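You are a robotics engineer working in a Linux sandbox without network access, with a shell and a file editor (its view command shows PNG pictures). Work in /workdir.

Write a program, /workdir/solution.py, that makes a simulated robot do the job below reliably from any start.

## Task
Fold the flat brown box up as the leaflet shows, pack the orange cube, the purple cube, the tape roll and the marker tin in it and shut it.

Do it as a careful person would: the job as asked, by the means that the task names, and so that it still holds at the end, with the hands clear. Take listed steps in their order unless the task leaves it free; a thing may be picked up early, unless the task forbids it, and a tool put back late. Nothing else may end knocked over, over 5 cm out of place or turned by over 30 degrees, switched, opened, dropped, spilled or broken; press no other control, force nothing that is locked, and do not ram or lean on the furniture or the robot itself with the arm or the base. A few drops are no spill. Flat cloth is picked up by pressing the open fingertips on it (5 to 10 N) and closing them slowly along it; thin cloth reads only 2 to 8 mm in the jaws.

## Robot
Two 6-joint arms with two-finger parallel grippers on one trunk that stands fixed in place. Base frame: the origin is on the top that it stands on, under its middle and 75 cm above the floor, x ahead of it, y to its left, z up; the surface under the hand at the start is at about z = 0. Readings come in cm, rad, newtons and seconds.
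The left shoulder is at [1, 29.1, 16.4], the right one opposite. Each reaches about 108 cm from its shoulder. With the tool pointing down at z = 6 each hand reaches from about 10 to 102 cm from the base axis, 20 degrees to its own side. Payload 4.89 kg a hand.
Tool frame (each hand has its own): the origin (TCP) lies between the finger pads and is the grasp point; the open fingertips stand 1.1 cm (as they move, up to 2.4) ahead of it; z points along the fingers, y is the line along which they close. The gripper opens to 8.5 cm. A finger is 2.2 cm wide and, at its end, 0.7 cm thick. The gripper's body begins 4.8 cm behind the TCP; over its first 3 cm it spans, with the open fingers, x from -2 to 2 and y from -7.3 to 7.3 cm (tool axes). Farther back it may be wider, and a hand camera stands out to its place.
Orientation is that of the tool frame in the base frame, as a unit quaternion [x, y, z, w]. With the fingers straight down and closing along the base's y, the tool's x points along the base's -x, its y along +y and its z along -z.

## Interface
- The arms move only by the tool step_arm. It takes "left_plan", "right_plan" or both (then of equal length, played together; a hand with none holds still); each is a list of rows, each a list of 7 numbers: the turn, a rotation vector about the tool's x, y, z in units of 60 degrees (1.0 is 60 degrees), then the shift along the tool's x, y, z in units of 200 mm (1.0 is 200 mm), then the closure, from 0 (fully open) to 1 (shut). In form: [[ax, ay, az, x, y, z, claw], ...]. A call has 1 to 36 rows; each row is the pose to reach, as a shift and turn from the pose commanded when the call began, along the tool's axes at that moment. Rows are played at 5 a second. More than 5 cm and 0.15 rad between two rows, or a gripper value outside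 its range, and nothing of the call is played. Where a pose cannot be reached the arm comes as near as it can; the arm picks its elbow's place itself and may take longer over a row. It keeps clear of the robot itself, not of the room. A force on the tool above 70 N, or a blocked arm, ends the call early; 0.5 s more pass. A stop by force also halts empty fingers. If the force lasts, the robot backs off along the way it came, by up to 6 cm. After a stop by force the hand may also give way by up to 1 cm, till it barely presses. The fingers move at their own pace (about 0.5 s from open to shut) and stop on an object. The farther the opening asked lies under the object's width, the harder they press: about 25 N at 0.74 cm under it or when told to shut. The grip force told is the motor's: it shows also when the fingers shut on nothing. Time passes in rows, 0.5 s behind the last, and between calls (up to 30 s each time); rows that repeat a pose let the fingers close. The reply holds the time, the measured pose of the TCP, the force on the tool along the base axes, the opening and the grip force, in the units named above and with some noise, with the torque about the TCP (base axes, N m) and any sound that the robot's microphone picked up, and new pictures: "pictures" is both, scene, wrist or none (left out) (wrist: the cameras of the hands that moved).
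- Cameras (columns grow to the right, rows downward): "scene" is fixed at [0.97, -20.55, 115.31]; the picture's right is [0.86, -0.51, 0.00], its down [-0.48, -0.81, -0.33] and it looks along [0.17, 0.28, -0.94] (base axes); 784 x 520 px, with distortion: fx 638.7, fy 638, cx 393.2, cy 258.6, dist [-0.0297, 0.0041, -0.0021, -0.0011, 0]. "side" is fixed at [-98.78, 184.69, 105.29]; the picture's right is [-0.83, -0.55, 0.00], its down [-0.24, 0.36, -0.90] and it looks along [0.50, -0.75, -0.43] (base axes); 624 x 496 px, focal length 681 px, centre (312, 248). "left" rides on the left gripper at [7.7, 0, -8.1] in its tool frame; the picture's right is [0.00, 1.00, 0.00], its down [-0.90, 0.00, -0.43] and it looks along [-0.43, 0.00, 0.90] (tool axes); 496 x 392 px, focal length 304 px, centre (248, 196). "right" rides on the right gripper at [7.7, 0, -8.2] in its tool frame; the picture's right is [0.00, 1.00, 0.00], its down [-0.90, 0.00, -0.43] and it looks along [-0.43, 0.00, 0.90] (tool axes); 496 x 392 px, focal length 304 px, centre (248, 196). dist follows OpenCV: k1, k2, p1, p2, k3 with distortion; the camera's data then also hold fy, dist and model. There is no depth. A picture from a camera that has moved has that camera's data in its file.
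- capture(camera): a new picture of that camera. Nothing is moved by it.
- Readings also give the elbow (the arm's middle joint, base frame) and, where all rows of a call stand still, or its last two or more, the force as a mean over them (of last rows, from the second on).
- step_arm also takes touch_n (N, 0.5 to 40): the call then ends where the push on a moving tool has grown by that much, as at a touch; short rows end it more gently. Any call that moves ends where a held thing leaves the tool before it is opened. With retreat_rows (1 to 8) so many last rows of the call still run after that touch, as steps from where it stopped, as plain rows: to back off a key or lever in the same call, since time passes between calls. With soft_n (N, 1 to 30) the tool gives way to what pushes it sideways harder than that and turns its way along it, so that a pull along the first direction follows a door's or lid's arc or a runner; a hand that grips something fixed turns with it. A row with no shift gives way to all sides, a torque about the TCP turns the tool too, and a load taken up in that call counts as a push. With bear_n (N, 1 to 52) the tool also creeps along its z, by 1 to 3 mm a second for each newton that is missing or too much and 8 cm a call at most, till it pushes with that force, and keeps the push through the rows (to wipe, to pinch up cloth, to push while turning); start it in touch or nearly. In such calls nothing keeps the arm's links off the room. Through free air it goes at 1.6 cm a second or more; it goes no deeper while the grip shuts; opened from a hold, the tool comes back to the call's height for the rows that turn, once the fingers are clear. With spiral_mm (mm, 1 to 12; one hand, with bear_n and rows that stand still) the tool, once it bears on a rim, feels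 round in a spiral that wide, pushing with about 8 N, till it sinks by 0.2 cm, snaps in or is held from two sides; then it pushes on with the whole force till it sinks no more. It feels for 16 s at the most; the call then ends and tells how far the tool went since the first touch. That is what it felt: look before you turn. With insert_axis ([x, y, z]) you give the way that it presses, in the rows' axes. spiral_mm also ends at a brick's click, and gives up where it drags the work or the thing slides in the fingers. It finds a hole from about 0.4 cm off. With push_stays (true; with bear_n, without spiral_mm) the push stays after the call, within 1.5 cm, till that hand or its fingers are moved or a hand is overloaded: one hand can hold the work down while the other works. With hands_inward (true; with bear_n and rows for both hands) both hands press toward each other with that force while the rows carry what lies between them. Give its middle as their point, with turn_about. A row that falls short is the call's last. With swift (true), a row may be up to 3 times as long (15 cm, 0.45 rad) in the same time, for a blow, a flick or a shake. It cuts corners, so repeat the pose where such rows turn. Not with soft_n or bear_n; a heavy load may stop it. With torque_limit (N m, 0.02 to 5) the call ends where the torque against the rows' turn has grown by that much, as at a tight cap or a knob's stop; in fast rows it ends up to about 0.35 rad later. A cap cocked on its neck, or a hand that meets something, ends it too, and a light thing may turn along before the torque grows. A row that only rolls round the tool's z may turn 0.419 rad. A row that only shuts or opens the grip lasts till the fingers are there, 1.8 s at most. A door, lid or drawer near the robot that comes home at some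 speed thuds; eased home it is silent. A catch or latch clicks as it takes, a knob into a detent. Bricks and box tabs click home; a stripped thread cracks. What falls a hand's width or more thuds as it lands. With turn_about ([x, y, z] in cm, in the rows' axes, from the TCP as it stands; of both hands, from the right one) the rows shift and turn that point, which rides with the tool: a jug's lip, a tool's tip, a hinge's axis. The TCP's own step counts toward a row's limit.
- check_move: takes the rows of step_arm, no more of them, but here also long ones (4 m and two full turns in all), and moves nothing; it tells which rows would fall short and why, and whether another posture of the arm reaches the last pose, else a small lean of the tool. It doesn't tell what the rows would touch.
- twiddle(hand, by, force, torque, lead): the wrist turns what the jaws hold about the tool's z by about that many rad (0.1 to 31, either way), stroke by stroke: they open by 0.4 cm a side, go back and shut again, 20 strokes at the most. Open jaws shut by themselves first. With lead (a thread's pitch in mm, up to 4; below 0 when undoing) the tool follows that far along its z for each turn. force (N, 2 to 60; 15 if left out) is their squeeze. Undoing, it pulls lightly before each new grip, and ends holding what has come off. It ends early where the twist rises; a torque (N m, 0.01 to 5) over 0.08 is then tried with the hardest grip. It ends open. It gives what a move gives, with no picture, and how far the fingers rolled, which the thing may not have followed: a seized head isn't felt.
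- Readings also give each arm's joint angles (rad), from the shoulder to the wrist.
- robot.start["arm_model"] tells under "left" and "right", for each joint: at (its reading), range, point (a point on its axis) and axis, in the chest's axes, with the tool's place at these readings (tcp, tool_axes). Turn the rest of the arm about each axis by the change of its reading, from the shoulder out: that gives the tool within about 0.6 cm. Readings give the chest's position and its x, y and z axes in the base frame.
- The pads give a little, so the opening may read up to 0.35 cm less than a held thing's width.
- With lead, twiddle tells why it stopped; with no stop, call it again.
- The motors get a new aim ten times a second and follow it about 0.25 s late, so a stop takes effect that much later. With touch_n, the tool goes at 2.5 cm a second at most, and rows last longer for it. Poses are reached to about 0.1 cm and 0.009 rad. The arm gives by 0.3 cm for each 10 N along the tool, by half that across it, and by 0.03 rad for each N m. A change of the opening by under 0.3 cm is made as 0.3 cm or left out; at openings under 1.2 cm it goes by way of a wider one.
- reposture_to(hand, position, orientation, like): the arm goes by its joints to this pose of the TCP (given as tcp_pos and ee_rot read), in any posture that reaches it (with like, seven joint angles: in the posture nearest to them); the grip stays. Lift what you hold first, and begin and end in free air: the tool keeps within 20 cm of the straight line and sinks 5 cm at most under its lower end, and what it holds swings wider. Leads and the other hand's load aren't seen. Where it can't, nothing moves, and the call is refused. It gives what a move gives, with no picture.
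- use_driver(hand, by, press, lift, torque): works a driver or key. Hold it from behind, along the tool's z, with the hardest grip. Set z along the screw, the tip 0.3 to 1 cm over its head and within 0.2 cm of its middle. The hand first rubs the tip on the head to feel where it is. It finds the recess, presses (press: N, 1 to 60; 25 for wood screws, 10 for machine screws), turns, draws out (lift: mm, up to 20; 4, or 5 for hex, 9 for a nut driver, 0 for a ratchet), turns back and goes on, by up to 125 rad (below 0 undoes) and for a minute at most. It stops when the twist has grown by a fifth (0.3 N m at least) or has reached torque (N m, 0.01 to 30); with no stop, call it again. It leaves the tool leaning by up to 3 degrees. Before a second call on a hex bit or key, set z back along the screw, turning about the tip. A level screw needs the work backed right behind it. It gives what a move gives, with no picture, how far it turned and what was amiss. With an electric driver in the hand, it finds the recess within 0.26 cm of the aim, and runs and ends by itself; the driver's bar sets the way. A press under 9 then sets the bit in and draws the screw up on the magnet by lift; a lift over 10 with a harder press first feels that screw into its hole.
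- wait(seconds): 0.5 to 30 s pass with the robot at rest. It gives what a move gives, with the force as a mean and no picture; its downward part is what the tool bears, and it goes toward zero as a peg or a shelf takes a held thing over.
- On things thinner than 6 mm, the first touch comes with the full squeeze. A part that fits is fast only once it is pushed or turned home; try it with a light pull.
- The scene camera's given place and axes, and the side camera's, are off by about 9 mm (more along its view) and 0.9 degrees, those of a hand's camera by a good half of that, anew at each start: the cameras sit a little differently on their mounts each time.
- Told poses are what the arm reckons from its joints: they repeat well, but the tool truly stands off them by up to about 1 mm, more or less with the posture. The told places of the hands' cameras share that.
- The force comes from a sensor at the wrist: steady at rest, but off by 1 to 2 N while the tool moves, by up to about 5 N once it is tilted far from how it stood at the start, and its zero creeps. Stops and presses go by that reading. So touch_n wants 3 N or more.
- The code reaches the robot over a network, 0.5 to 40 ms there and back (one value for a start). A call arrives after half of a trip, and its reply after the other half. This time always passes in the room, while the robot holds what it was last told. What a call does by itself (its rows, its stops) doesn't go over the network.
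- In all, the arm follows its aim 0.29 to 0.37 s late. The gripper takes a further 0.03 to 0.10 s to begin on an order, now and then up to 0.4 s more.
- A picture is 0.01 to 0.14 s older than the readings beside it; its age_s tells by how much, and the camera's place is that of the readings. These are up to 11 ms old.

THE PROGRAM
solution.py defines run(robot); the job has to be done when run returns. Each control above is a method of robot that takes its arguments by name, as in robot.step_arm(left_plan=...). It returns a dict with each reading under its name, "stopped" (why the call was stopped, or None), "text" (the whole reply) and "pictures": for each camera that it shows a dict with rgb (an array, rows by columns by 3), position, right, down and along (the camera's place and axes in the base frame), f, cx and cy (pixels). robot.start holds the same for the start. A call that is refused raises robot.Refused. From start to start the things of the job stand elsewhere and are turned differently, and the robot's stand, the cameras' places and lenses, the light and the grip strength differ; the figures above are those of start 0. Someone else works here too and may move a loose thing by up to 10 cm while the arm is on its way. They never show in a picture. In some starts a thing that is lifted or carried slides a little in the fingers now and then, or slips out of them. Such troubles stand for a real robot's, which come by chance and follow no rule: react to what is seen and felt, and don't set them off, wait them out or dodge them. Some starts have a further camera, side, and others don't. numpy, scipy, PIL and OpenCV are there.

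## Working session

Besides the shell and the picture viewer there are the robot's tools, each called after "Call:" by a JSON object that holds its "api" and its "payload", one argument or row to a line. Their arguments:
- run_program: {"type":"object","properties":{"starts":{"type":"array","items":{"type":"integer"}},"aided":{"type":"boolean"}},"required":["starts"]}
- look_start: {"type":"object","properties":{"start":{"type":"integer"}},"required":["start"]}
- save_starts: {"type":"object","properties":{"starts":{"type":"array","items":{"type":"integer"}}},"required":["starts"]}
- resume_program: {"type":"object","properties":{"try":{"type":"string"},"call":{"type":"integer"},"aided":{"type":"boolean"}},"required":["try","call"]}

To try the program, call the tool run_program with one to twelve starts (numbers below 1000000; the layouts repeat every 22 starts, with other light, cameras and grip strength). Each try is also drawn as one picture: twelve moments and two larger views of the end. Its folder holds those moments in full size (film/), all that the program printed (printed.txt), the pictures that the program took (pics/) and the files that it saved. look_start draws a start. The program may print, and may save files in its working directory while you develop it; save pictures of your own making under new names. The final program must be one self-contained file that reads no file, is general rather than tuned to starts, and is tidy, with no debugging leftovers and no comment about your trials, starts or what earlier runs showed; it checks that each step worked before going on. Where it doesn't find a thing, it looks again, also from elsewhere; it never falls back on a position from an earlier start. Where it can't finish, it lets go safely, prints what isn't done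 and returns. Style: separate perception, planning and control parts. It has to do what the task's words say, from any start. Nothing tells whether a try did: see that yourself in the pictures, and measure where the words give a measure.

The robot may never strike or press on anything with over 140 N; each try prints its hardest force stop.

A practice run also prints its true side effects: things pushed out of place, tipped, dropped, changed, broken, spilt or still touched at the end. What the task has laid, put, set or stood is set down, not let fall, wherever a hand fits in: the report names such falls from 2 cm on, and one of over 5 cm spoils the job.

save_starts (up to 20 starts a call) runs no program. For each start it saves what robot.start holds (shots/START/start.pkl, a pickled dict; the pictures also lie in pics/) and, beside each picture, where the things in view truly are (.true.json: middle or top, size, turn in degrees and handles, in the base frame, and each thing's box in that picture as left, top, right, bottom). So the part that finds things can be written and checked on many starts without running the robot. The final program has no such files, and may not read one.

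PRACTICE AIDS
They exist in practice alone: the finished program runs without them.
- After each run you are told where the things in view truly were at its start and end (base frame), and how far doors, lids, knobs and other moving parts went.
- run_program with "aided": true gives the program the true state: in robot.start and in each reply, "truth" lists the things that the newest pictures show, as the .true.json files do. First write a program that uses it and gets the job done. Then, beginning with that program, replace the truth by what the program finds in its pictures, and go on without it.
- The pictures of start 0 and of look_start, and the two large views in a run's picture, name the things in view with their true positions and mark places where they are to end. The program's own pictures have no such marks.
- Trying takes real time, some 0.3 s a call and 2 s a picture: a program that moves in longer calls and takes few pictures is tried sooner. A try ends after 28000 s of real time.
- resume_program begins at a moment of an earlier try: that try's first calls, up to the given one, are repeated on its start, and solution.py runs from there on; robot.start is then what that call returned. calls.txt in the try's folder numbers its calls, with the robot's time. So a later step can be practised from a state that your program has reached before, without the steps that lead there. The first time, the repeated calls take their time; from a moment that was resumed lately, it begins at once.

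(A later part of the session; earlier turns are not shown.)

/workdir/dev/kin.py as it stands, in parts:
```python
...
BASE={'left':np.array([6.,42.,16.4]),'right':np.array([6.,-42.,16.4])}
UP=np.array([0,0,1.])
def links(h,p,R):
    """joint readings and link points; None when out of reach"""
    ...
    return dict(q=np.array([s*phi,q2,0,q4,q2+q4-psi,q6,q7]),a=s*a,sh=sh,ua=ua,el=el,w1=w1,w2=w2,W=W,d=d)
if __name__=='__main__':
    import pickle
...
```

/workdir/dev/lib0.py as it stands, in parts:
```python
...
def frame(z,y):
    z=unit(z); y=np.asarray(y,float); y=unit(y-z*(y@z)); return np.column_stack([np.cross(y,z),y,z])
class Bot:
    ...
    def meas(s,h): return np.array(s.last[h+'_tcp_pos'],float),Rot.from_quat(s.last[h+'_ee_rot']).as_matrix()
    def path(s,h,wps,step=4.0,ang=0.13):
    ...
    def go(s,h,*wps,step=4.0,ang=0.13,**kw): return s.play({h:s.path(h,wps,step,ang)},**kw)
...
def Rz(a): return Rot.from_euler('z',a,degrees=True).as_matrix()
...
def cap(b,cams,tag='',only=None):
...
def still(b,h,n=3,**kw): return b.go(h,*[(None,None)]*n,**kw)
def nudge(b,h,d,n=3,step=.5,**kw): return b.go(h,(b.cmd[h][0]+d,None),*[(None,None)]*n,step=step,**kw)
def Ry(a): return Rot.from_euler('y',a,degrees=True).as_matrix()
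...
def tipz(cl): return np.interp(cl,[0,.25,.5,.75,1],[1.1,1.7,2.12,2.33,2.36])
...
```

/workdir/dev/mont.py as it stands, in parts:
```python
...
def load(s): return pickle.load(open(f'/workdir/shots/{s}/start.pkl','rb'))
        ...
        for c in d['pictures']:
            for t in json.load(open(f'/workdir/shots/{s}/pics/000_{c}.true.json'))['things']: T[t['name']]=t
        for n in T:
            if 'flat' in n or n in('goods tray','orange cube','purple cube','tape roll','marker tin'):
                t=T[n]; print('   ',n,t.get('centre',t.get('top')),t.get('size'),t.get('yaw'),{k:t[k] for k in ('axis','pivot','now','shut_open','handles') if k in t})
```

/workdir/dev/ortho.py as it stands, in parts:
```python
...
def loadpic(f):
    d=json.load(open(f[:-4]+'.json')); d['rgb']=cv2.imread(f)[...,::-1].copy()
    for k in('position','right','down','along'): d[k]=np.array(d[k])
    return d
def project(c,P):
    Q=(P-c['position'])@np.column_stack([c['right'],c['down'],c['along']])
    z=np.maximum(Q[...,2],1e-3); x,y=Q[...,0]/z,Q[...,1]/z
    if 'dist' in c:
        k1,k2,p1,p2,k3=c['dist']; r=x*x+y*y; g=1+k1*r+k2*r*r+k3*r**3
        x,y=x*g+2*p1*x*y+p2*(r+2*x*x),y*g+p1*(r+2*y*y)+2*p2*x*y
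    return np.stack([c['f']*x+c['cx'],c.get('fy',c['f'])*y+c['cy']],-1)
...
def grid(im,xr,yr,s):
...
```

Call:
{"api": "resume_program", "payload": {
  "try": "005_start2",
  "call": 26,
  "aided": true
}}

```text
start 2: the program ran to its end; ended at 94 s after 32 calls; force stops 0; side effects: parcel is still touched; picture: runs/009_start2/film.png
truly, at the start (base frame, cm): flat brown box middle [14.1, 17.9, 0.2], turned -15.0 degrees; orange cube middle [26.4, -25.9, 2.1], turned -161.0 degrees; flat brown box inside top [14.2, 18.1, 0.3], turned -15.0 degrees; purple cube middle [17.2, -27.8, 2.1], turned -173.0 degrees; tape roll middle [24.3, -15.6, 1.4], turned -168.0 degrees; marker tin middle [15.1, -17.5, 1.9], turned -168.0 degrees; flat box leaflet middle [51.9, 18.4, 13.3], turned -81.0 degrees; test lamp switch middle [46.7, -41.1, 3.0], turned to 7.0 degrees (shut -7.0, open 7.0); violet test lamp middle [48.6, -38.6, 4.2], turned 142.0 degrees; tracker power switch middle [49.5, -55.0, 5.1], turned to -7.0 degrees (shut -7.0, open 7.0); mailer box lid middle [79.0, 5.3, 7.5], turned to -0.0 degrees (shut 0.0, open 125.0); log key middle [49.5, -60.0, 4.8], slid to -0.0 (shut 0.0, open 0.5); calibration key middle [49.5, -65.0, 4.8], slid to -0.0 (shut 0.0, open 0.5); large mailer box middle [82.2, 5.2, 4.1], turned -91.0 degrees; blue marker box middle [71.5, -47.0, 3.4], turned -102.0 degrees; record key middle [49.5, -70.0, 4.8], slid to -0.0 (shut 0.0, open 0.5)
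truly, at the end (base frame, cm): flat brown box middle [20.1, 15.4, 0.2], turned -9.0 degrees; orange cube middle [26.4, -25.9, 2.1], turned -161.0 degrees; flat brown box inside top [20.1, 15.6, 0.3], turned -9.0 degrees; purple cube middle [17.2, -27.8, 2.1], turned -173.0 degrees; tape roll middle [24.3, -15.6, 1.4], turned -168.0 degrees; marker tin middle [15.1, -17.5, 1.9], turned -168.0 degrees; flat brown box left side middle [8.3, 17.3, 0.2], turned to 0.1 degrees (shut 90.0, open 0.0); flat brown box right side middle [31.7, 13.6, 1.1], turned to 21.2 degrees (shut 90.0, open 0.0); flat brown box front wall middle [18.2, 3.1, 0.2], turned to 0.1 degrees (shut 90.0, open 0.0); flat brown box left front ear middle [6.4, 4.9, 0.2], turned to 0.0 degrees (shut 90.0, open 0.0); flat brown box left back ear middle [10.3, 29.5, 0.2], turned to 0.1 degrees (shut 90.0, open 0.0); flat brown box back wall middle [22.1, 27.7, 0.2], turned to 0.1 degrees (shut 90.0, open 0.0); flat brown box wall top middle [17.7, 0.3, 0.2], turned to -0.0 degrees (shut 90.0, open 0.0); flat brown box right back ear middle [33.6, 25.8, 1.1], turned to 0.0 degrees (shut 90.0, open 0.0); flat brown box inner wall middle [17.3, -2.4, 0.2], turned to -0.0 degrees (shut 90.0, open 0.0); flat brown box right front ear middle [29.7, 1.2, 1.1], turned to 0.0 degrees (shut 90.0, open 0.0)
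truly, parts that move: test lamp switch turns from -7 (shut) to 7 (open) degrees: 7 at the start, 7 to 7 on the way, 7 at the end; tracker power switch turns from -7 (shut) to 7 (open) degrees: -7 at the start, -7 to -7 on the way, -7 at the end; mailer box lid turns from 0 (shut) to 125 (open) degrees: -0 at the start, -0 to -0 on the way, -0 at the end; log key slides from 0 (shut) to 5 (open) mm: -0 at the start, -0 to -0 on the way, -0 at the end; calibration key slides from 0 (shut) to 5 (open) mm: -0 at the start, -0 to -0 on the way, -0 at the end; record key slides from 0 (shut) to 5 (open) mm: -0 at the start, -0 to -0 on the way, -0 at the end; flat brown box right front ear turns from 90 (shut) to 0 (open) degrees: 0 at the start, 0 to 0 on the way, 0 at the end; flat brown box front wall turns from 90 (shut) to 0 (open) degrees: 0 at the start, 0 to 0.1 on the way, 0.1 at the end
 {'BOX': ([20.1, 15.2, 0.2], -9.0, 0)}
inner3 table [14.96  1.97  0.04]
edge [14.19  2.01  0.05] [15.2  3.1  0. ] 6
4 [14.17  2.03  0.36] [14.7  2.4 -0.5] {'BOX': ([20.1, 15.4, 0.2], -9.0, 0), 'right side': 4.7}
8 [14.12  2.01  0.63] [15.1  2.5 -0.5] {'BOX': ([20.1, 15.4, 0.2], -9.0, 0), 'right side': 8.2}
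12 [14.05  2.02  1.01] [15.4  2.3 -1.7] {'BOX': ([20.1, 15.4, 0.2], -9.0, 0), 'right side': 12.4}
18 [13.91  2.02  1.48] [14.6  2.4 -1.1] {'BOX': ([20.1, 15.4, 0.2], -9.0, 0), 'right side': 17.8}
25 [13.72  2.05  2.  ] [13.2  2.9  0.1] {'BOX': ([20.1, 15.4, 0.2], -9.0, 0), 'right side': 24.4}
35 [13.27  2.04  2.78] [11.5  3.2  1.9] {'BOX': ([20.1, 15.4, 0.2], -9.0, 0), 'right side': 34.9}
50 [12.45  2.04  3.72] [10.3  3.6  3.7] {'BOX': ([20.1, 15.4, 0.1], -9.0, 0), 'right side': 49.0}
free {'BOX': ([20.1, 15.4, 0.2], -9.0, 0), 'right side': 21.2}
```

```bash
cd /workdir; cat > dev/layouts.py <<'E'
import sys; sys.path.insert(0,'/workdir/dev')
from ortho import *
import pickle
def things(s):
    T={}
    for c in('scene','side','left','right'):
        try:
            for t in json.load(open(f'/workdir/shots/{s}/pics/000_{c}.true.json'))['things']: T[t['name']]=t
        except FileNotFoundError: pass
    return T
def rot(a): a=np.radians(a); return np.array([[np.cos(a),-np.sin(a)],[np.sin(a),np.cos(a)]])
HALF=np.array([(8.8,-20.5),(9.1,-15.4),(14.4,-15.4),(14.4,15.4),(9.2,15.4),(13.2,20),(13.2,31),(9,33.5),(7.4,37.6)])
OUT=np.vstack([HALF,HALF[::-1]*[-1,1]])
def layout(s):
    T=things(s); L={}
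    L['box']=(np.array(T['flat brown box']['centre'][:2]),T['flat brown box']['yaw'])
    L['leaflet']=(np.array(T['flat box leaflet']['centre'][:2]),T['flat box leaflet']['yaw'])
    o=T['orange cube']; y=T['marker tin']['yaw']
    L['tray']=((np.array(o['centre'][:2])+T['marker tin']['centre'][:2])/2+rot(y)@[0,-.1],y)
    if 'goods tray' in T: L['tray']=(np.array(T['goods tray']['centre'][:2]),T['goods tray']['yaw'])
    L['items']={n:T[n] for n in('orange cube','purple cube','tape roll','marker tin') if n in T}
    return L
if __name__=='__main__':
    S=2.2; ims=[]; static={}
    for s in range(20):
        for n,t in things(s).items():
            if 'size' in t and 'centre' in t and not n.startswith('flat') and n not in('goods tray','orange cube','purple cube','tape roll','marker tin'): static.setdefault(n,set()).add((tuple(t['centre']),tuple(t['size']),t['yaw']))
    for n,v in static.items(): print(n,v)
    for s in range(20):
        im=np.full((int(95*S),int(170*S),3),255,np.uint8)
        px=lambda P:np.round(np.stack([(80-P[...,1])*S,(80-P[...,0])*S],-1)).astype(np.int32)
        rect=lambda c,sz,y:px(np.array([[1,1],[1,-1],[-1,-1],[-1,1]])*np.array(sz)/2@rot(y).T+c)
        L=layout(s)
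        cv2.fillPoly(im,[px(OUT@rot(L['box'][1]).T+L['box'][0])],(90,140,190))
        cv2.polylines(im,[rect(L['box'][0],(18.8,19.8),L['box'][1])],True,0)
        cv2.fillPoly(im,[rect(L['leaflet'][0],(42,19.3),L['leaflet'][1])],(150,200,150))
        cv2.fillPoly(im,[rect(L['tray'][0],(21,24),L['tray'][1])],(200,170,150))
        for t in L['items'].values(): cv2.circle(im,tuple(px(np.array(t['centre'][:2]))),5,(0,0,255),-1)
        for n,v in static.items():
            for c,sz,y in v: cv2.polylines(im,[rect(np.array(c[:2]),sz[:2],y)],True,(99,99,99))
        for c,r in(((6,42),7.5),((6,-42),7.5),((0,0),4.5)): cv2.circle(im,tuple(px(np.array(c))),int(r*S),(60,60,60),2)
        cv2.line(im,tuple(px(np.array([-8,90]))),tuple(px(np.array([-8,-90]))),0)
        cv2.putText(im,str(s),(3,18),0,.7,(0,0,255),2); ims.append(cv2.copyMakeBorder(im,1,1,1,1,0))
    cv2.imwrite('/workdir/view/a.png',np.vstack([np.hstack(ims[i:i+4]) for i in range(0,20,4)]))
E
python3 dev/layouts.py
```

```text
violet test lamp {((48.6, -38.6, 4.2), (7.2, 12.2, 8.3), 142.0), ((43.6, -83.6, 4.2), (7.2, 12.2, 8.3), 142.0), ((43.6, -38.6, 4.2), (7.2, 12.2, 8.3), 142.0), ((43.6, -43.6, 4.2), (7.2, 12.2, 8.3), 142.0), ((48.6, -43.6, 4.2), (7.2, 12.2, 8.3), 142.0)}
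blue marker box {((66.5, -52.0, 3.4), (6.8, 6.8, 6.8), -102.0), ((66.5, -47.0, 3.4), (6.8, 6.8, 6.8), -102.0), ((66.5, -92.0, 3.4), (6.8, 6.8, 6.8), -102.0), ((71.5, -52.0, 3.4), (6.8, 6.8, 6.8), -102.0), ((71.5, -47.0, 3.4), (6.8, 6.8, 6.8), -102.0)}
large mailer box {((77.2, -39.8, 4.1), (41.4, 27.5, 8.2), -91.0), ((77.2, 0.2, 4.1), (41.4, 27.5, 8.2), -91.0), ((77.2, 5.2, 4.1), (41.4, 27.5, 8.2), -91.0), ((82.2, 0.2, 4.1), (41.4, 27.5, 8.2), -91.0), ((82.2, 5.2, 4.1), (41.4, 27.5, 8.2), -91.0)}
small white box {((53.1, 55.1, 3.4), (6.8, 6.8, 6.8), -90.0), ((48.1, 10.1, 3.4), (6.8, 6.8, 6.8), -90.0)}
```

View /workdir/view/a.png

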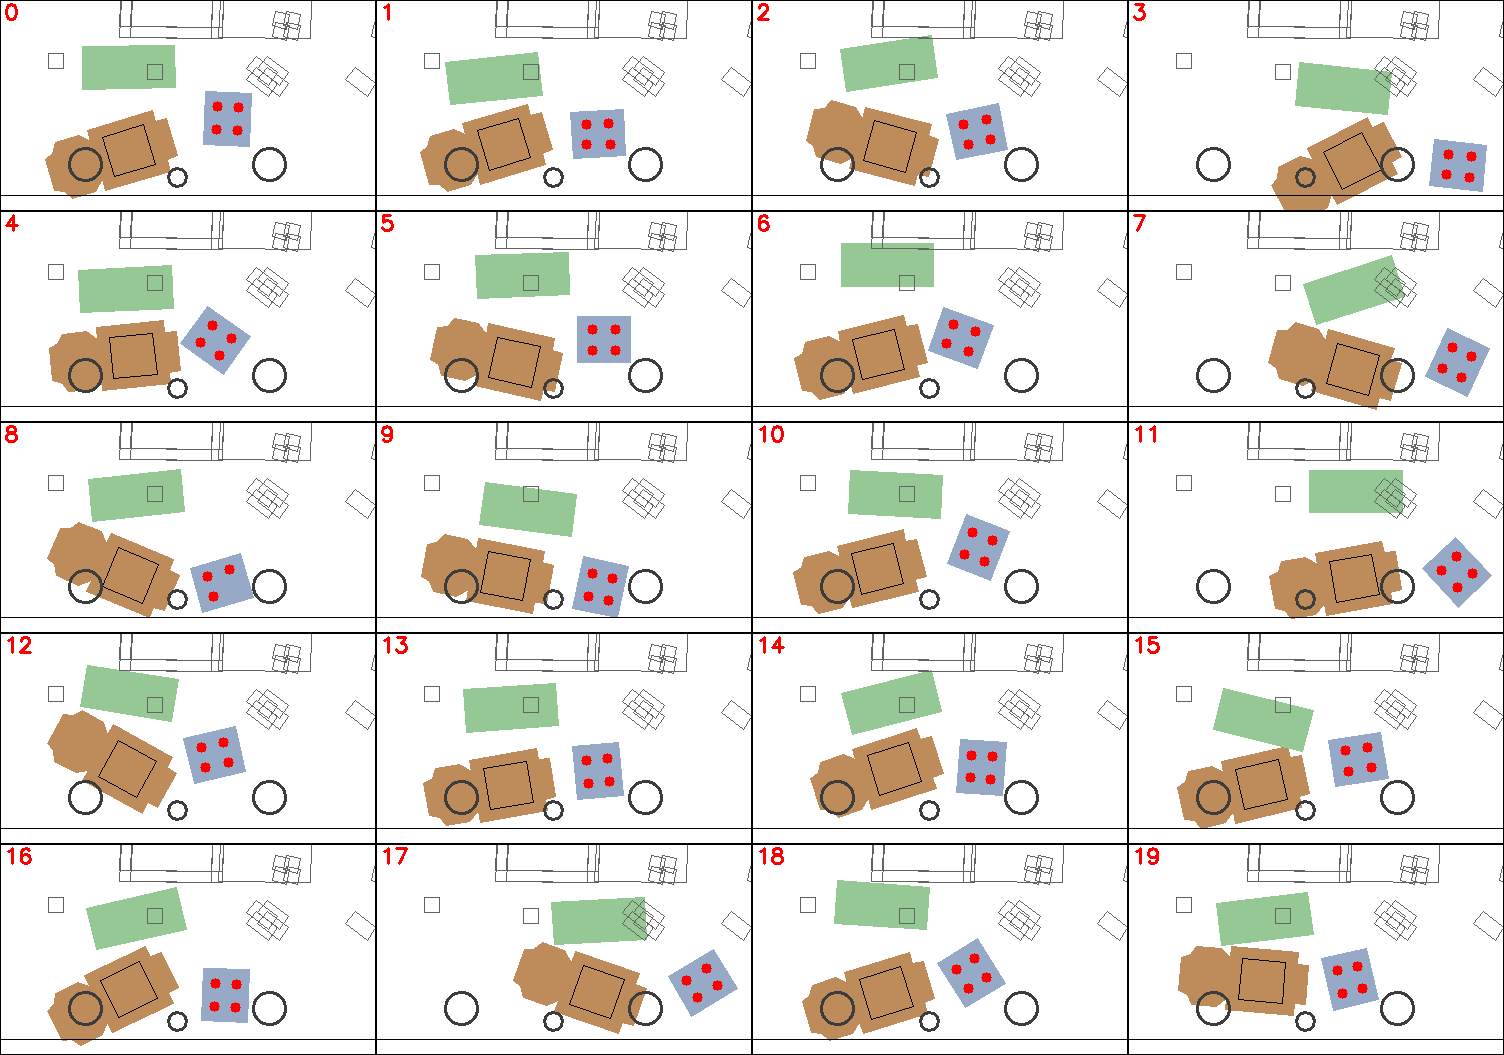

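```bash
cd /workdir; cat > dev/t5.py <<'E'
import pickle
def run(robot):
    b=Bot(robot); rng=np.random.default_rng(0); out=[]
    D=frame([0,0,-1],[0,1,0])
    b.go('left',([50,10,42],D),([30,10,38],D))
    b.go('right',([35,-25,35],D))
    def probe(h,pre,p0,p1,R,cl):
        p,S0=b.cmd[h]
        wp=[(q,R) for q in pre]+[(p0+(p1-p0)*k/(35-len(pre)),R) for k in range(36-len(pre))]
        rows=[[*map(float,Rot.from_matrix(S0.T@S).as_rotvec()/(np.pi/3)),*map(float,S0.T@(q-p)/20),cl] for q,S in wp]
        try: r=robot.check_move(**{h+'_plan':rows})
        except robot.Refused as e: print('ref',e); return
        if len(out)<2: print({k:v for k,v in r.items() if k!='truth'})
        o='left' if h=='right' else 'right'
        out.append(dict(h=h,wp=wp,cl=cl,other=b.meas(o),ocl=b.claw[o],text=r['text']))
    def rnd(t=20): return Rot.from_rotvec(np.radians([*rng.uniform(-t,t,2),0])).as_matrix()
    for yaw,cl in((0,1),(60,0),(-90,1)):
        b.go('left',([24,12,14],Rz(yaw)@D,cl))
        for k in range(30):
            a=rng.uniform(-2.9,-.6); v=np.array([np.cos(a),np.sin(a),0]); z=rng.uniform(8,20)
            probe('right',[],np.array([24,12,z])+v*21,np.array([24,12,z])+v*3.5,rnd()@Rz(rng.uniform(-60,170))@D,cl)
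    b.go('left',([24,12,25],D,1))
    b.go('right',([35,-35,35],D))
    for k in range(40):
        a=rng.uniform(-1.7,-.3); v=np.array([np.cos(a),np.sin(a),0]); z=rng.uniform(3,20)
        probe('left',[],np.array([6,42,z])+v*34,np.array([6,42,z])+v*10,rnd(30)@Rz(rng.uniform(-130,90))@D,k%2)
    b.go('left',([25,25,38],D,1),([35,45,42],D,1))
    for k in range(12):
        a=rng.uniform(-1.5,.5); v=np.array([np.cos(a),np.sin(a),0]); z=rng.uniform(3,20)
        probe('right',[],np.array([-2,0,z])+v*18,np.array([-2,0,z]),Rz(rng.uniform(0,90))@D,1)
    pickle.dump(out,open('probe.pkl','wb'))
E
cat dev/lib0.py dev/t5.py > solution.py
```

```text
(no output)
```

Call:
{"api": "run_program", "payload": {
  "starts": [2],
  "aided": true
}}

```text
start 2: the program ran to its end; ended at 24 s after 150 calls; force stops 0; side effects: none; picture: runs/010_start2/film.png
truly, at the start (base frame, cm): flat brown box middle [14.1, 17.9, 0.2], turned -15.0 degrees; orange cube middle [26.4, -25.9, 2.1], turned -161.0 degrees; flat brown box inside top [14.2, 18.1, 0.3], turned -15.0 degrees; purple cube middle [17.2, -27.8, 2.1], turned -173.0 degrees; tape roll middle [24.3, -15.6, 1.4], turned -168.0 degrees; marker tin middle [15.1, -17.5, 1.9], turned -168.0 degrees; flat box leaflet middle [51.9, 18.4, 13.3], turned -81.0 degrees; test lamp switch middle [46.7, -41.1, 3.0], turned to 7.0 degrees (shut -7.0, open 7.0); violet test lamp middle [48.6, -38.6, 4.2], turned 142.0 degrees; tracker power switch middle [49.5, -55.0, 5.1], turned to -7.0 degrees (shut -7.0, open 7.0); mailer box lid middle [79.0, 5.3, 7.5], turned to -0.0 degrees (shut 0.0, open 125.0); log key middle [49.5, -60.0, 4.8], slid to -0.0 (shut 0.0, open 0.5); calibration key middle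 [49.5, -65.0, 4.8], slid to -0.0 (shut 0.0, open 0.5); large mailer box middle [82.2, 5.2, 4.1], turned -91.0 degrees; blue marker box middle [71.5, -47.0, 3.4], turned -102.0 degrees; record key middle [49.5, -70.0, 4.8], slid to -0.0 (shut 0.0, open 0.5)
truly, at the end (base frame, cm): flat brown box middle [14.1, 17.9, 0.2], turned -15.0 degrees; orange cube middle [26.4, -25.9, 2.1], turned -161.0 degrees; flat brown box inside top [14.2, 18.1, 0.3], turned -15.0 degrees; purple cube middle [17.2, -27.8, 2.1], turned -173.0 degrees; tape roll middle [24.3, -15.6, 1.4], turned -168.0 degrees; marker tin middle [15.1, -17.5, 1.9], turned -168.0 degrees; test lamp switch middle [46.7, -41.1, 3.0], turned to 7.0 degrees (shut -7.0, open 7.0); violet test lamp middle [48.6, -38.6, 4.2], turned 142.0 degrees; tracker power switch middle [49.5, -55.0, 5.1], turned to -7.0 degrees (shut -7.0, open 7.0); goods tray middle [20.7, -21.4, 0.7], turned -168.0 degrees; log key middle [49.5, -60.0, 4.8], slid to -0.0 (shut 0.0, open 0.5); flat brown box right lid wing middle [31.0, 39.0, 0.2], turned to 0.0 degrees (shut 90.0, open 0.0); small white box middle [53.1, 55.1, 3.4], turned -90.0 degrees; flat brown box lid flap middle [23.3, 52.5, 0.2], turned to 0.0 degrees (shut 90.0, open 0.0); flat brown box lid middle [20.3, 41.4, 0.2], turned to 0.0 degrees (shut 90.0, open 0.0); calibration key middle [49.5, -65.0, 4.8], slid to -0.0 (shut 0.0, open 0.5)
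truly, parts that move: test lamp switch turns from -7 (shut) to 7 (open) degrees: 7 at the start, 7 to 7 on the way, 7 at the end; tracker power switch turns from -7 (shut) to 7 (open) degrees: -7 at the start, -7 to -7 on the way, -7 at the end; mailer box lid turns from 0 (shut) to 125 (open) degrees: -0 at the start, -0 to -0 on the way, -0 at the end; log key slides from 0 (shut) to 5 (open) mm: -0 at the start, -0 to -0 on the way, -0 at the end; calibration key slides from 0 (shut) to 5 (open) mm: -0 at the start, -0 to -0 on the way, -0 at the end; record key slides from 0 (shut) to 5 (open) mm: -0 at the start, -0 to -0 on the way, -0 at the end; flat brown box right side turns from 90 (shut) to 0 (open) degrees: 0 at the start, 0 to 0 on the way, 0 at the end; flat brown box right front ear turns from 90 (shut) to 0 (open) degrees: -0 at the start, -0 to -0 on the way, -0 at the end
{'stopped': None, 'text': 'right hand would fall short: row 19, 20, 21, 22, 23, 24, 25, 26, 27, 28, 29, 30, 31, 32, 33, 34, 35, 36 (row 19: the arm would meet the other arm; short by 0.6 cm and 0.0 rad; no clear posture reaches the last pose from here; it does with the tool turned by [0.14, -0.192, 0.122] rad about the base axes)', 'right hand would fall short': 'row 19, 20, 21, 22, 23, 24, 25, 26, 27, 28, 29, 30, 31, 32, 33, 34, 35, 36 (row 19: the arm would meet the other arm; short by 0.6 cm and 0.0 rad; no clear posture reaches the last pose from here; it does with the tool turned by [0.14, -0.192, 0.122] rad about the base axes)', 'pictures': {}}
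{'stopped': None, 'text': 'right hand would fall short: row 34, 35, 36 (row 34: the arm would meet the other arm; short by 0.7 cm and 0.0 rad; no clear posture reaches the last pose from here; it does with the tool turned by [0.244, -0.105, -0.017] rad about the base axes)', 'right hand would fall short': 'row 34, 35, 36 (row 34: the arm would meet the other arm; short by 0.7 cm and 0.0 rad; no clear posture reaches the last pose from here; it does with the tool turned by [0.244, -0.105, -0.017] rad about the base axes)', 'pictures': {}}
```

```bash
cd /workdir; cat >> dev/kin.py <<'E'
def caps(h,p,R,cl):
    k=links(h,p,R)
    if k is None: return None
    a=k['a']; B=BASE[h]; x,y,t=R.T; sh=k['sh']; top=sh+42.5*k['ua']; W=k['W']; d=k['d']
    w=np.interp(cl,[0,1],[4.25,0]); tip=np.interp(cl,[0,.25,.5,.75,1],[1.1,1.7,2.12,2.33,2.36]); kn=np.interp(cl,[0,1],[6.2,5.2])
    C={'base':(B-10*UP,B+2*UP,6),'shoulder':(sh-10*a,sh+2*a,6),'upper':(sh,sh+40*k['ua'],5),'elbow':(k['el']+2*a,k['el']+14*a,5.5),
       'fore':(k['el'],k['w1'],3.8),'w1':(k['w1']-2*a,k['w1']+12*a,4),'w2':(k['w2']-1*d,k['w2']+11*d,4),'w3':(W-2*t,W+6*t,4),
       'body':(W+8*t,p-10.5*t,3.9),'cam':(p+8.2*x-9.2*t,p+8.2*x-9.2*t+.01*x,2.0),'back':(p-4*x-9*t,p-4*x-10.5*t,1.8),
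       'knuckle':(p-6.6*t-kn*y,p-6.6*t+kn*y,1.8)}
    for s,n in((1,'f+'),(-1,'f-')):
        C[n]=(p+s*(w+.4)*y+(tip-1)*t,p+s*(w+.6)*y+(tip-4)*t,1.2); C[n+'l']=(p+s*(w+2)*y+(tip-5)*t,p-6.6*t+s*kn*y,1.6)
    return C
def segd(a,b,c,d):
    u,v,w=b-a,d-c,a-c; A,Bq,Cq,Dq,Eq=u@u,u@v,v@v,u@w,v@w; den=A*Cq-Bq*Bq
    s=np.clip((Bq*Eq-Cq*Dq)/den,0,1) if den>1e-9 else 0; t=np.clip((Bq*s+Eq)/Cq,0,1); s=np.clip((Bq*t-Dq)/A,0,1)
    return np.linalg.norm(w+s*u-t*v)
E
cat > /tmp/o.py <<'E'
import sys; sys.path.insert(0,'/workdir/dev')
from kin import *
import pickle,re,glob
P=pickle.load(open(glob.glob('/workdir/runs/010_start2/**/probe.pkl',recursive=True)[0],'rb'))
res=[]
for i,o in enumerate(P):
    m=re.search(r'\(row (\d+): ([^;]*);',o['text']); h=o['h']
    k=int(m.group(1))-1 if m else 35; why=m.group(2) if m else 'free'
    if k==0: res.append((why,'row1',0,'')); continue
    p,R=o['wp'][k]; p=(p+o['wp'][k-1][0])/2
    A=caps(h,p,R,o['cl']); Bc=caps('left' if h=='right' else 'right',*o['other'],o['ocl'])
    if A is None: res.append((why,'noik',0,'')); continue
    if 'other' in why: L=sorted((segd(*A[a][:2],*Bc[b][:2])-A[a][2]-Bc[b][2],a+'|'+b) for a in A for b in Bc)
    else: L=sorted((segd(*A[a][:2],*A[b][:2])-A[a][2]-A[b][2],a+'|'+b) for a in list(A)[5:] for b in ('base','shoulder','upper')+(('fore',) if a not in('w1','w2') else ()))
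    res.append((why,L[0][1],round(L[0][0],1),'' if 'other' in why else (np.round(p),np.round(links(h,p,R)['q'][[1,3,4]],2))))
import itertools
for key,g in itertools.groupby(sorted(res,key=lambda r:r[:3]),key=lambda r:r[:2]):
    g=list(g); print(key,[float(r[2]) for r in g],g[0][3])
E
python3 /tmp/o.py
```

```text
('free', 'w3|fore') [7.8, 7.8, 7.8, 7.9, 7.9, 7.9, 7.9, 7.9, 7.9, 8.0, 8.0, 8.0, 8.0, 8.1, 8.1, 8.1, 8.1, 8.2, 8.2, 8.3, 8.3, 8.3, 8.3, 8.3, 8.3, 8.3, 8.3, 8.3, 8.3, 8.3, 8.3, 8.3, 8.4] (array([23.,  8., 15.]), array([0.1 , 2.06, 2.18]))
('the arm would meet the other arm', 'back|body') [-2.5, -2.3] 
('the arm would meet the other arm', 'back|f-l') [-3.3] 
('the arm would meet the other arm', 'back|knuckle') [-2.5] 
('the arm would meet the other arm', 'body|back') [-2.8, -2.8, -2.0] 
('the arm would meet the other arm', 'body|body') [-1.6] 
('the arm would meet the other arm', 'body|cam') [-5.1, -3.2, -2.1, -2.0, -1.4] 
('the arm would meet the other arm', 'body|knuckle') [-3.4, -3.3, -2.9, -2.6, -1.7] 
('the arm would meet the other arm', 'cam|body') [-4.9, -3.0, -2.2] 
('the arm would meet the other arm', 'cam|knuckle') [-3.3] 
('the arm would meet the other arm', 'f+l|cam') [-3.0] 
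('the arm would meet the other arm', 'f-l|body') [-4.6, -4.3] 
('the arm would meet the other arm', 'f-l|knuckle') [-2.2, -1.8] 
('the arm would meet the other arm', 'knuckle|back') [-2.5, -1.3] 
('the arm would meet the other arm', 'knuckle|body') [-3.3, -3.3, -2.5] 
('the arm would meet the other arm', 'knuckle|cam') [-1.1] 
('the arm would meet the other arm', 'knuckle|knuckle') [-3.1, -1.3] 
('the arm would meet the other arm', 'row1') [0.0] 
('the arm would meet the other arm', 'w2|w2') [-1.6, -1.2, -1.2, -0.9, -0.9, -0.8] 
('the arm would meet the other arm', 'w2|w3') [-0.7, -0.6, -0.6, -0.4] 
('the arm would meet the other arm', 'w3|w2') [-1.2, -1.0, -0.3, -0.1, 0.6] 
('the arm would meet the other arm', 'w3|w3') [-0.0] 
("the arm would meet the robot's body", 'cam|shoulder') [0.1, 1.0, 1.1, 1.1, 1.3, 1.4, 1.4, 1.5, 1.5, 1.7, 1.8, 1.9] (array([22., 26., 10.]), array([-0.8 ,  2.64,  1.54]))
("the arm would meet the robot's body", 'f+l|shoulder') [1.4, 1.7, 1.7, 1.8] (array([11., 21., 18.]), array([-1.07,  2.5 ,  1.29]))
("the arm would meet the robot's body", 'f-l|shoulder') [-0.8, -0.4, 0.2, 1.7] (array([24., 23., 18.]), array([-1.36,  2.63,  1.53]))
("the arm would meet the robot's body", 'f-|shoulder') [-1.4] (array([ 6., 32., 18.]), array([-0.82,  2.47,  1.29]))
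("the arm would meet the robot's body", 'knuckle|shoulder') [0.2, 0.6, 1.1, 1.4, 1.5, 1.6, 1.8, 2.0, 2.0, 2.6] (array([10., 32., 13.]), array([-0.78,  2.6 ,  1.49]))
("the arm would meet the robot's body", 'row1') [0.0, 0.0, 0.0, 0.0, 0.0, 0.0, 0.0, 0.0, 0.0] 
("the arm would meet the robot's body", 'w1|base') [3.3, 3.4, 3.4, 3.6, 3.7, 3.9] (array([20., 17., 10.]), array([-0.63,  2.78,  2.49]))
("the arm would meet the robot's body", 'w2|upper') [3.1] (array([24., 21.,  5.]), array([-0.1 ,  2.8 ,  2.96]))
("the arm would meet the robot's body", 'w3|fore') [8.4, 8.4, 8.4, 8.4, 8.4, 8.4, 8.4, 8.4, 8.4, 8.4] (array([ 6., -5., 11.]), array([-0.16,  2.36,  2.2 ]))
```

```bash
cd /workdir; cat > /tmp/o.py <<'E'
import sys; sys.path.insert(0,'/workdir/dev')
from kin import *
from ortho import *
import pickle,re,glob
np.set_printoptions(precision=1,suppress=True)
P=pickle.load(open(glob.glob('/workdir/runs/010_start2/**/probe.pkl',recursive=True)[0],'rb'))
for o in P[-12:]:
    m=re.search(r'\(row (\d+): ([^;]*);',o['text']); h=o['h']
    k=int(m.group(1))-1 if m else 35
    p,R=o['wp'][k]; A=caps(h,p,R,1)
    print(k,m and m.group(2)[-12:],p,np.round(np.degrees(np.arctan2(R[1,0],R[0,0]))),[min((round(float(segd(*A[a][:2],np.array([0,0,0.]),np.array([0,0,H]))-A[a][2]),1),a) for a in A) for H in(8,16,90)])
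# the post seen from the side, drawn on the plane y=0
ims=[]
for f in('shots/1/pics/000_scene.png','shots/13/pics/000_scene.png','shots/4/pics/000_scene.png'):
    c=loadpic(f); xr,yr=(-35,15),(-3,75); s=10
    X,Z=np.meshgrid(np.arange(*xr,1/s),np.arange(yr[1],yr[0],-1/s)); uv=project(c,np.stack([X,X*0,Z],-1)).astype(np.float32)
    ims.append(grid(cv2.convertScaleAbs(cv2.remap(c['rgb'],uv[...,0],uv[...,1],cv2.INTER_CUBIC),alpha=1.8),xr,yr,s))
cv2.imwrite('view/a.png',np.hstack(ims)[...,::-1])
E
python3 /tmp/o.py
```

```text
17 robot's body [ 6.1 -4.5 11. ] -106.0 [(6.2, 'f+'), (1.9, 'knuckle'), (1.5, 'knuckle')]
27 robot's body [-0.3 -3.8 17.5] -100.0 [(7.7, 'f+'), (2.6, 'f+'), (-1.4, 'back')]
0 robot's body [  2.  -17.6   3.2] -154.0 [(11.2, 'knuckle'), (11.1, 'knuckle'), (11.1, 'knuckle')]
30 robot's body [-0.  -1.7 19.5] -174.0 [(9.0, 'f+'), (1.3, 'f+'), (-3.3, 'w2')]
15 robot's body [ 8.3  0.6 11.1] -168.0 [(7.2, 'f+'), (2.4, 'cam'), (-1.0, 'cam')]
17 robot's body [ 4.7 -6.4  9.5] -158.0 [(5.7, 'f+l'), (1.4, 'knuckle'), (1.4, 'knuckle')]
26 robot's body [ 0.8 -3.7 10.1] -93.0 [(2.5, 'f+'), (1.5, 'back'), (-1.1, 'w2')]
26 robot's body [ 1.9 -2.5 19.2] -177.0 [(9.0, 'f+'), (2.2, 'f+'), (-1.4, 'w2')]
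0 robot's body [  1.6 -17.6   3.5] -120.0 [(13.5, 'back'), (12.8, 'back'), (12.8, 'back')]
25 robot's body [ 0.5 -4.5 12.8] -108.0 [(4.4, 'f+'), (2.5, 'f+l'), (-0.4, 'w2')]
19 robot's body [ 3.5 -6.1  7.2] -115.0 [(4.2, 'f+l'), (2.3, 'knuckle'), (2.3, 'knuckle')]
15 robot's body [ 6.8 -5.4  5.5] -172.0 [(5.3, 'f+l'), (4.3, 'knuckle'), (4.3, 'knuckle')]
```

View /workdir/view/a.png

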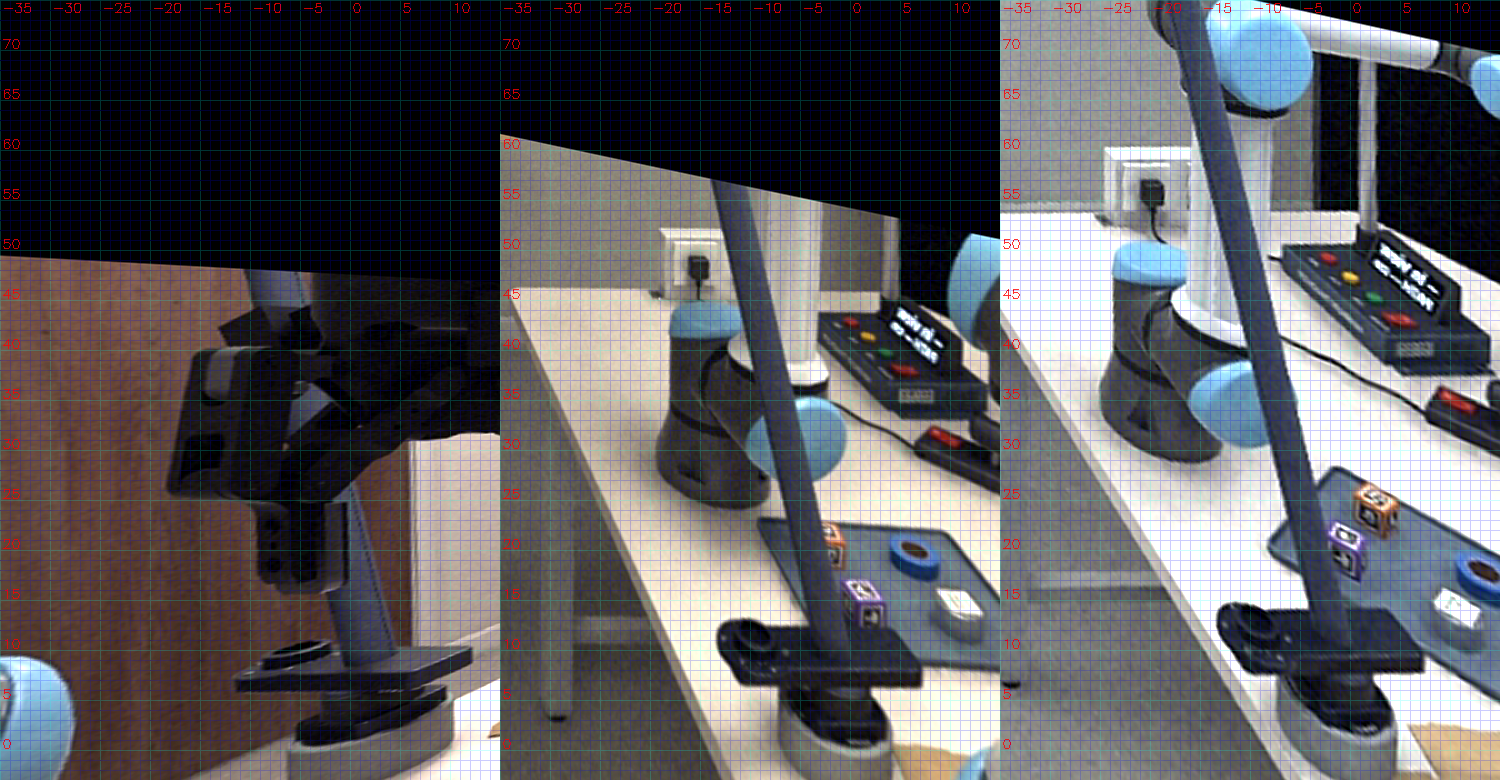

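```bash
cd /workdir; cat >> dev/lib0.py <<'E'
DN=frame([0,0,-1],[0,1,0])
def tool(yaw=0,lean=0,toward=0):
    """fingers down, camera toward box direction yaw, wrist leaning toward direction toward"""
    return Rz(toward)@Ry(lean)@Rz(-toward)@Rz(yaw-180)@DN
class Box:
    def __init__(s,b,cams):
        s.b=b; cap(b,cams); s.c,s.yaw=b.box; s.B=Rz(s.yaw)
    def P(s,p,R,pt=(0,0,2.36),cl=1): return (s.c+s.B@(np.asarray(p,float)-R@np.asarray(pt,float)),s.B@R,cl)
    def where(s,h,pt=(0,0,2.36)):
        p,R=s.b.meas(h); return np.round(s.B.T@(p+R@np.asarray(pt)-s.c),2)
    def F(s,h): return np.round(s.B.T@F(s.b,h),1)
    def hold(s,h,xy,R,N=40,cl=1,high=12):
        b=s.b; pt=(0,0,tipz(cl))
        b.go(h,s.P([*xy,high],R,pt,cl),s.P([*xy,1.2],R,pt,cl))
        b.go(h,s.P([*xy,-.5],R,pt,cl),step=0.3,touch_n=4); still(b,h,10,bear_n=N,push_stays=True)
    def up(s,h,dz=12):
        s.b.cmd[h]=s.b.meas(h); nudge(s.b,h,[0,0,dz],0,3)
    def run(s,h,pts,R,pt=(0,0,2.36),cl=1,n=3,**kw):
        return s.b.go(h,*[s.P(p,R,pt,cl) for p in pts],*[(None,None)]*n,**kw)
E
cat > dev/t6.py <<'E'
def run(robot):
    b=Bot(robot); b.claw['right']=1
    x=Box(b,'right'); h='left'
    x.hold('right',(-6.5,-1),tool(180,12,200))
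    R=tool(-90); y=1; w=.65
    b.go(h,x.P([15.8,y,28],R),x.P([15.8,y,1],R)); x.run(h,[[15.8,y,-.6]],R,n=0,step=.3,touch_n=4); z0=x.where(h)[2]
    x.run(h,[[14.4,y,z0]],R,n=0,step=.15,touch_n=5); x0=x.where(h)[0]; print('edge',x.where(h),x.F(h))
    arc=lambda r,a,b_,n,ox,oz:[[ox+r*np.cos(t),y,oz+r*np.sin(t)] for t in np.radians(np.linspace(a,b_,n))]
    x.run(h,[[x0-.5,y,z0-.05]],R); print('pre',x.where(h),x.F(h))
    for a0,a1 in((0,20),(20,40),(40,60),(60,75),(75,90),(90,100)):
        x.run(h,arc(4.5,a0,a1,6,x0-5,z0-.05),R); cap(b,'right',f'{a1} {x.where(h)} {x.F(h)}')
    x.run(h,[[x0-5,y,7]],R); cap(b,'right','free')
    x.run(h,[[15,y,7],[15,y,3]],R,n=0)
    for a in(100,110,120,130,140):
        t=np.radians(a); q=[9.4+3.8*np.cos(t)+.15*np.sin(t)+w,y,.15+3.8*np.sin(t)-.15*np.cos(t)]
        x.run(h,[[11,y,3.5],q],R,step=1); cap(b,'right',f'{a} {x.where(h)} {x.F(h)}')
        x.run(h,[[11,y,3.5],[14.5,y,3.5]],R,step=1.5); cap(b,'right','   free')
        if a==120: robot.wait(seconds=30); cap(b,'right','   30s')
E
cat dev/lib0.py dev/t6.py > solution.py
```

```text
(no output)
```

Call:
{"api": "resume_program", "payload": {
  "try": "005_start2",
  "call": 26,
  "aided": true
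}}

```text
start 2: the program ran to its end; ended at 140 s after 45 calls; force stops 0; side effects: parcel is still touched; picture: runs/011_start2/film.png
truly, at the start (base frame, cm): flat brown box middle [14.1, 17.9, 0.2], turned -15.0 degrees; orange cube middle [26.4, -25.9, 2.1], turned -161.0 degrees; flat brown box inside top [14.2, 18.1, 0.3], turned -15.0 degrees; purple cube middle [17.2, -27.8, 2.1], turned -173.0 degrees; tape roll middle [24.3, -15.6, 1.4], turned -168.0 degrees; marker tin middle [15.1, -17.5, 1.9], turned -168.0 degrees; flat box leaflet middle [51.9, 18.4, 13.3], turned -81.0 degrees; test lamp switch middle [46.7, -41.1, 3.0], turned to 7.0 degrees (shut -7.0, open 7.0); violet test lamp middle [48.6, -38.6, 4.2], turned 142.0 degrees; tracker power switch middle [49.5, -55.0, 5.1], turned to -7.0 degrees (shut -7.0, open 7.0); mailer box lid middle [79.0, 5.3, 7.5], turned to -0.0 degrees (shut 0.0, open 125.0); log key middle [49.5, -60.0, 4.8], slid to -0.0 (shut 0.0, open 0.5); calibration key middle [49.5, -65.0, 4.8], slid to -0.0 (shut 0.0, open 0.5); large mailer box middle [82.2, 5.2, 4.1], turned -91.0 degrees; blue marker box middle [71.5, -47.0, 3.4], turned -102.0 degrees; record key middle [49.5, -70.0, 4.8], slid to -0.0 (shut 0.0, open 0.5)
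truly, at the end (base frame, cm): flat brown box middle [20.3, 15.6, 0.2], turned -9.0 degrees; orange cube middle [26.4, -25.9, 2.1], turned -161.0 degrees; flat brown box inside top [20.3, 15.8, 0.3], turned -9.0 degrees; purple cube middle [17.2, -27.8, 2.1], turned -173.0 degrees; tape roll middle [24.3, -15.6, 1.4], turned -168.0 degrees; marker tin middle [15.1, -17.5, 1.9], turned -168.0 degrees; flat brown box right side middle [30.3, 14.0, 2.6], turned to 74.5 degrees (shut 90.0, open 0.0); flat brown box left side middle [8.5, 17.4, 0.2], turned to 0.2 degrees (shut 90.0, open 0.0); flat brown box left front ear middle [6.6, 5.1, 0.2], turned to 0.0 degrees (shut 90.0, open 0.0); flat brown box right back ear middle [32.2, 26.3, 2.5], turned to -1.0 degrees (shut 90.0, open 0.0); flat brown box front wall middle [18.4, 3.3, 0.2], turned to 0.1 degrees (shut 90.0, open 0.0); flat brown box right front ear middle [28.4, 1.7, 2.6], turned to -1.0 degrees (shut 90.0, open 0.0); flat brown box left back ear middle [10.5, 29.6, 0.2], turned to 0.1 degrees (shut 90.0, open 0.0); flat brown box back wall middle [22.2, 27.9, 0.2], turned to 0.1 degrees (shut 90.0, open 0.0); flat brown box wall top middle [18.0, 0.5, 0.2], turned to -0.0 degrees (shut 90.0, open 0.0); flat box leaflet middle [51.9, 18.4, 13.3], turned -81.0 degrees
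truly, parts that move: test lamp switch turns from -7 (shut) to 7 (open) degrees: 7 at the start, 7 to 7 on the way, 7 at the end; tracker power switch turns from -7 (shut) to 7 (open) degrees: -7 at the start, -7 to -7 on the way, -7 at the end; mailer box lid turns from 0 (shut) to 125 (open) degrees: -0 at the start, -0 to -0 on the way, -0 at the end; log key slides from 0 (shut) to 5 (open) mm: -0 at the start, -0 to -0 on the way, -0 at the end; calibration key slides from 0 (shut) to 5 (open) mm: -0 at the start, -0 to -0 on the way, -0 at the end; record key slides from 0 (shut) to 5 (open) mm: -0 at the start, -0 to -0 on the way, -0 at the end; flat brown box right front ear turns from 90 (shut) to 0 (open) degrees: 0 at the start, -3.4 to 0 on the way, -1 at the end; flat brown box front wall turns from 90 (shut) to 0 (open) degrees: 0 at the start, 0 to 0.1 on the way, 0.1 at the end
 {'BOX': ([20.1, 15.2, 0.2], -9.0, 0)}
edge [15.01  1.02  0.05] [1.9 0.6 0. ]
pre [1.485e+01 1.040e+00 1.000e-02] [12.4  2.8  2. ]
20 [14.62  1.05  1.47] [13.1  2.3 -1.6] {'BOX': ([20.2, 15.4, 0.2], -9.0, 0), 'right side': 17.2}
40 [13.81  1.05  3.  ] [12.3  2.7  2.9] {'BOX': ([20.2, 15.4, 0.2], -9.0, 0), 'right side': 37.3}
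60 [12.66  1.04  4.11] [10.9  2.6  6.7] {'BOX': ([20.2, 15.4, 0.1], -9.0, 0), 'right side': 56.2}
75 [11.52  1.04  4.68] [ 8.7  3.  10.6] {'BOX': ([20.2, 15.4, 0.1], -9.0, 0), 'right side': 70.9}
90 [10.04  0.97  4.56] [4.2 0.3 5.3] {'BOX': ([20.2, 15.5, 0.1], -9.0, 0), 'right side': 91.1}
100 [9.29 0.99 4.51] [3.6 0.4 3.8] {'BOX': ([20.2, 15.5, 0.2], -9.0, 0), 'right side': 100.1}
free {'BOX': ([20.2, 15.5, 0.2], -9.0, 0), 'right side': 52.2}
100 [9.57 0.97 3.84] [ 3.7  0.4 -1.4] {'BOX': ([20.2, 15.5, 0.2], -9.0, 0), 'right side': 104.8}
   free {'BOX': ([20.2, 15.5, 0.2], -9.0, 0), 'right side': 55.9}
110 [8.9  1.03 3.69] [4.  0.7 0.1] {'BOX': ([20.2, 15.5, 0.2], -9.0, 0), 'right side': 112.9}
   free {'BOX': ([20.2, 15.5, 0.2], -9.0, 0), 'right side': 60.3}
120 [8.31 1.01 3.46] [5.2 0.1 0.2] {'BOX': ([20.2, 15.5, 0.2], -9.0, 0), 'right side': 120.8}
   free {'BOX': ([20.2, 15.5, 0.2], -9.0, 0), 'right side': 64.8}
   30s {'BOX': ([20.3, 15.6, 0.2], -9.0, 0), 'right side': 64.8}
130 [7.76 1.02 3.17] [ 4.2  0.6 -0.1] {'BOX': ([20.3, 15.6, 0.2], -9.0, 0), 'right side': 129.5}
   free {'BOX': ([20.3, 15.6, 0.2], -9.0, 0), 'right side': 69.8}
140 [7.38 1.01 2.78] [ 7.2 -1.1  2. ] {'BOX': ([20.3, 15.6, 0.2], -9.0, 0), 'right side': 136.3, 'right back ear': -3.4, 'right front ear': -3.4}
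   free {'BOX': ([20.3, 15.6, 0.2], -9.0, 0), 'right side': 74.5, 'right back ear': -1.0, 'right front ear': -1.0}
```

```bash
cd /workdir; tail -1 runs/011_start2/calls.txt; cat >> dev/lib0.py <<'E'
def side(x,h,s,y,R,peak=135,w=.65,cam=None):
    b=x.b; M=np.array([s,1,1])
    b.go(h,x.P([15.8*s,y,14],R),x.P([15.8*s,y,1],R)); x.run(h,[[15.8*s,y,-.6]],R,n=0,step=.3,touch_n=4); z0=x.where(h)[2]
    x.run(h,[[14.2*s,y,z0]],R,n=0,step=.15,touch_n=5); x0=x.where(h)[0]*s; print('edge',x.where(h),x.F(h))
    arc=[[x0-5+4.5*np.cos(t),y,z0-.05+4.5*np.sin(t)]*M for t in np.radians(np.linspace(0,100,21))]
    x.run(h,[arc[0],arc[0]]+arc,R); cap(b,cam,f'100 {x.where(h)} {x.F(h)}')
    x.run(h,[[x0-5+w*0+3.9*np.cos(t),y,.15+3.9*np.sin(t)]*M for t in np.radians(np.linspace(100,peak,8))],R); cap(b,cam,f'{peak} {x.where(h)} {x.F(h)}')
    x.run(h,[[11,y,3.5]*M,[13.5,y,3.5]*M,[13.5,y,12]*M],R,step=1.5); cap(b,cam,'free')
E
cat > dev/t7.py <<'E'
def run(robot):
    b=Bot(robot); b.claw['right']=b.claw['left']=1
    x=Box(b,'right'); h='left'
    R=tool(-90); y=1; w=.65
    for a in(145,155,165):
        t=np.radians(a); q=[9.4+4.2*np.cos(t)+.15*np.sin(t)+w,y,.15+4.2*np.sin(t)-.15*np.cos(t)]
        x.run(h,[[11,y,3.5],[7.5,y,3],q],R,step=.7); cap(b,'right',f'{a} {x.where(h)} {x.F(h)}')
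        x.run(h,[[7.5,y,3],[11,y,3.5],[14.5,y,3.5]],R,step=1.5); cap(b,'right','   free')
    x.up('left'); x.up('right')
    b.go('right',x.P([-15,-6,16],tool(-90)))
    x.hold('left',(6.5,-1),tool(0,15,0))
    side(x,'right',-1,-1,tool(-90),135,cam='left')
E
cat dev/lib0.py dev/t7.py > solution.py
```

```text
71 140.0 s capture
```

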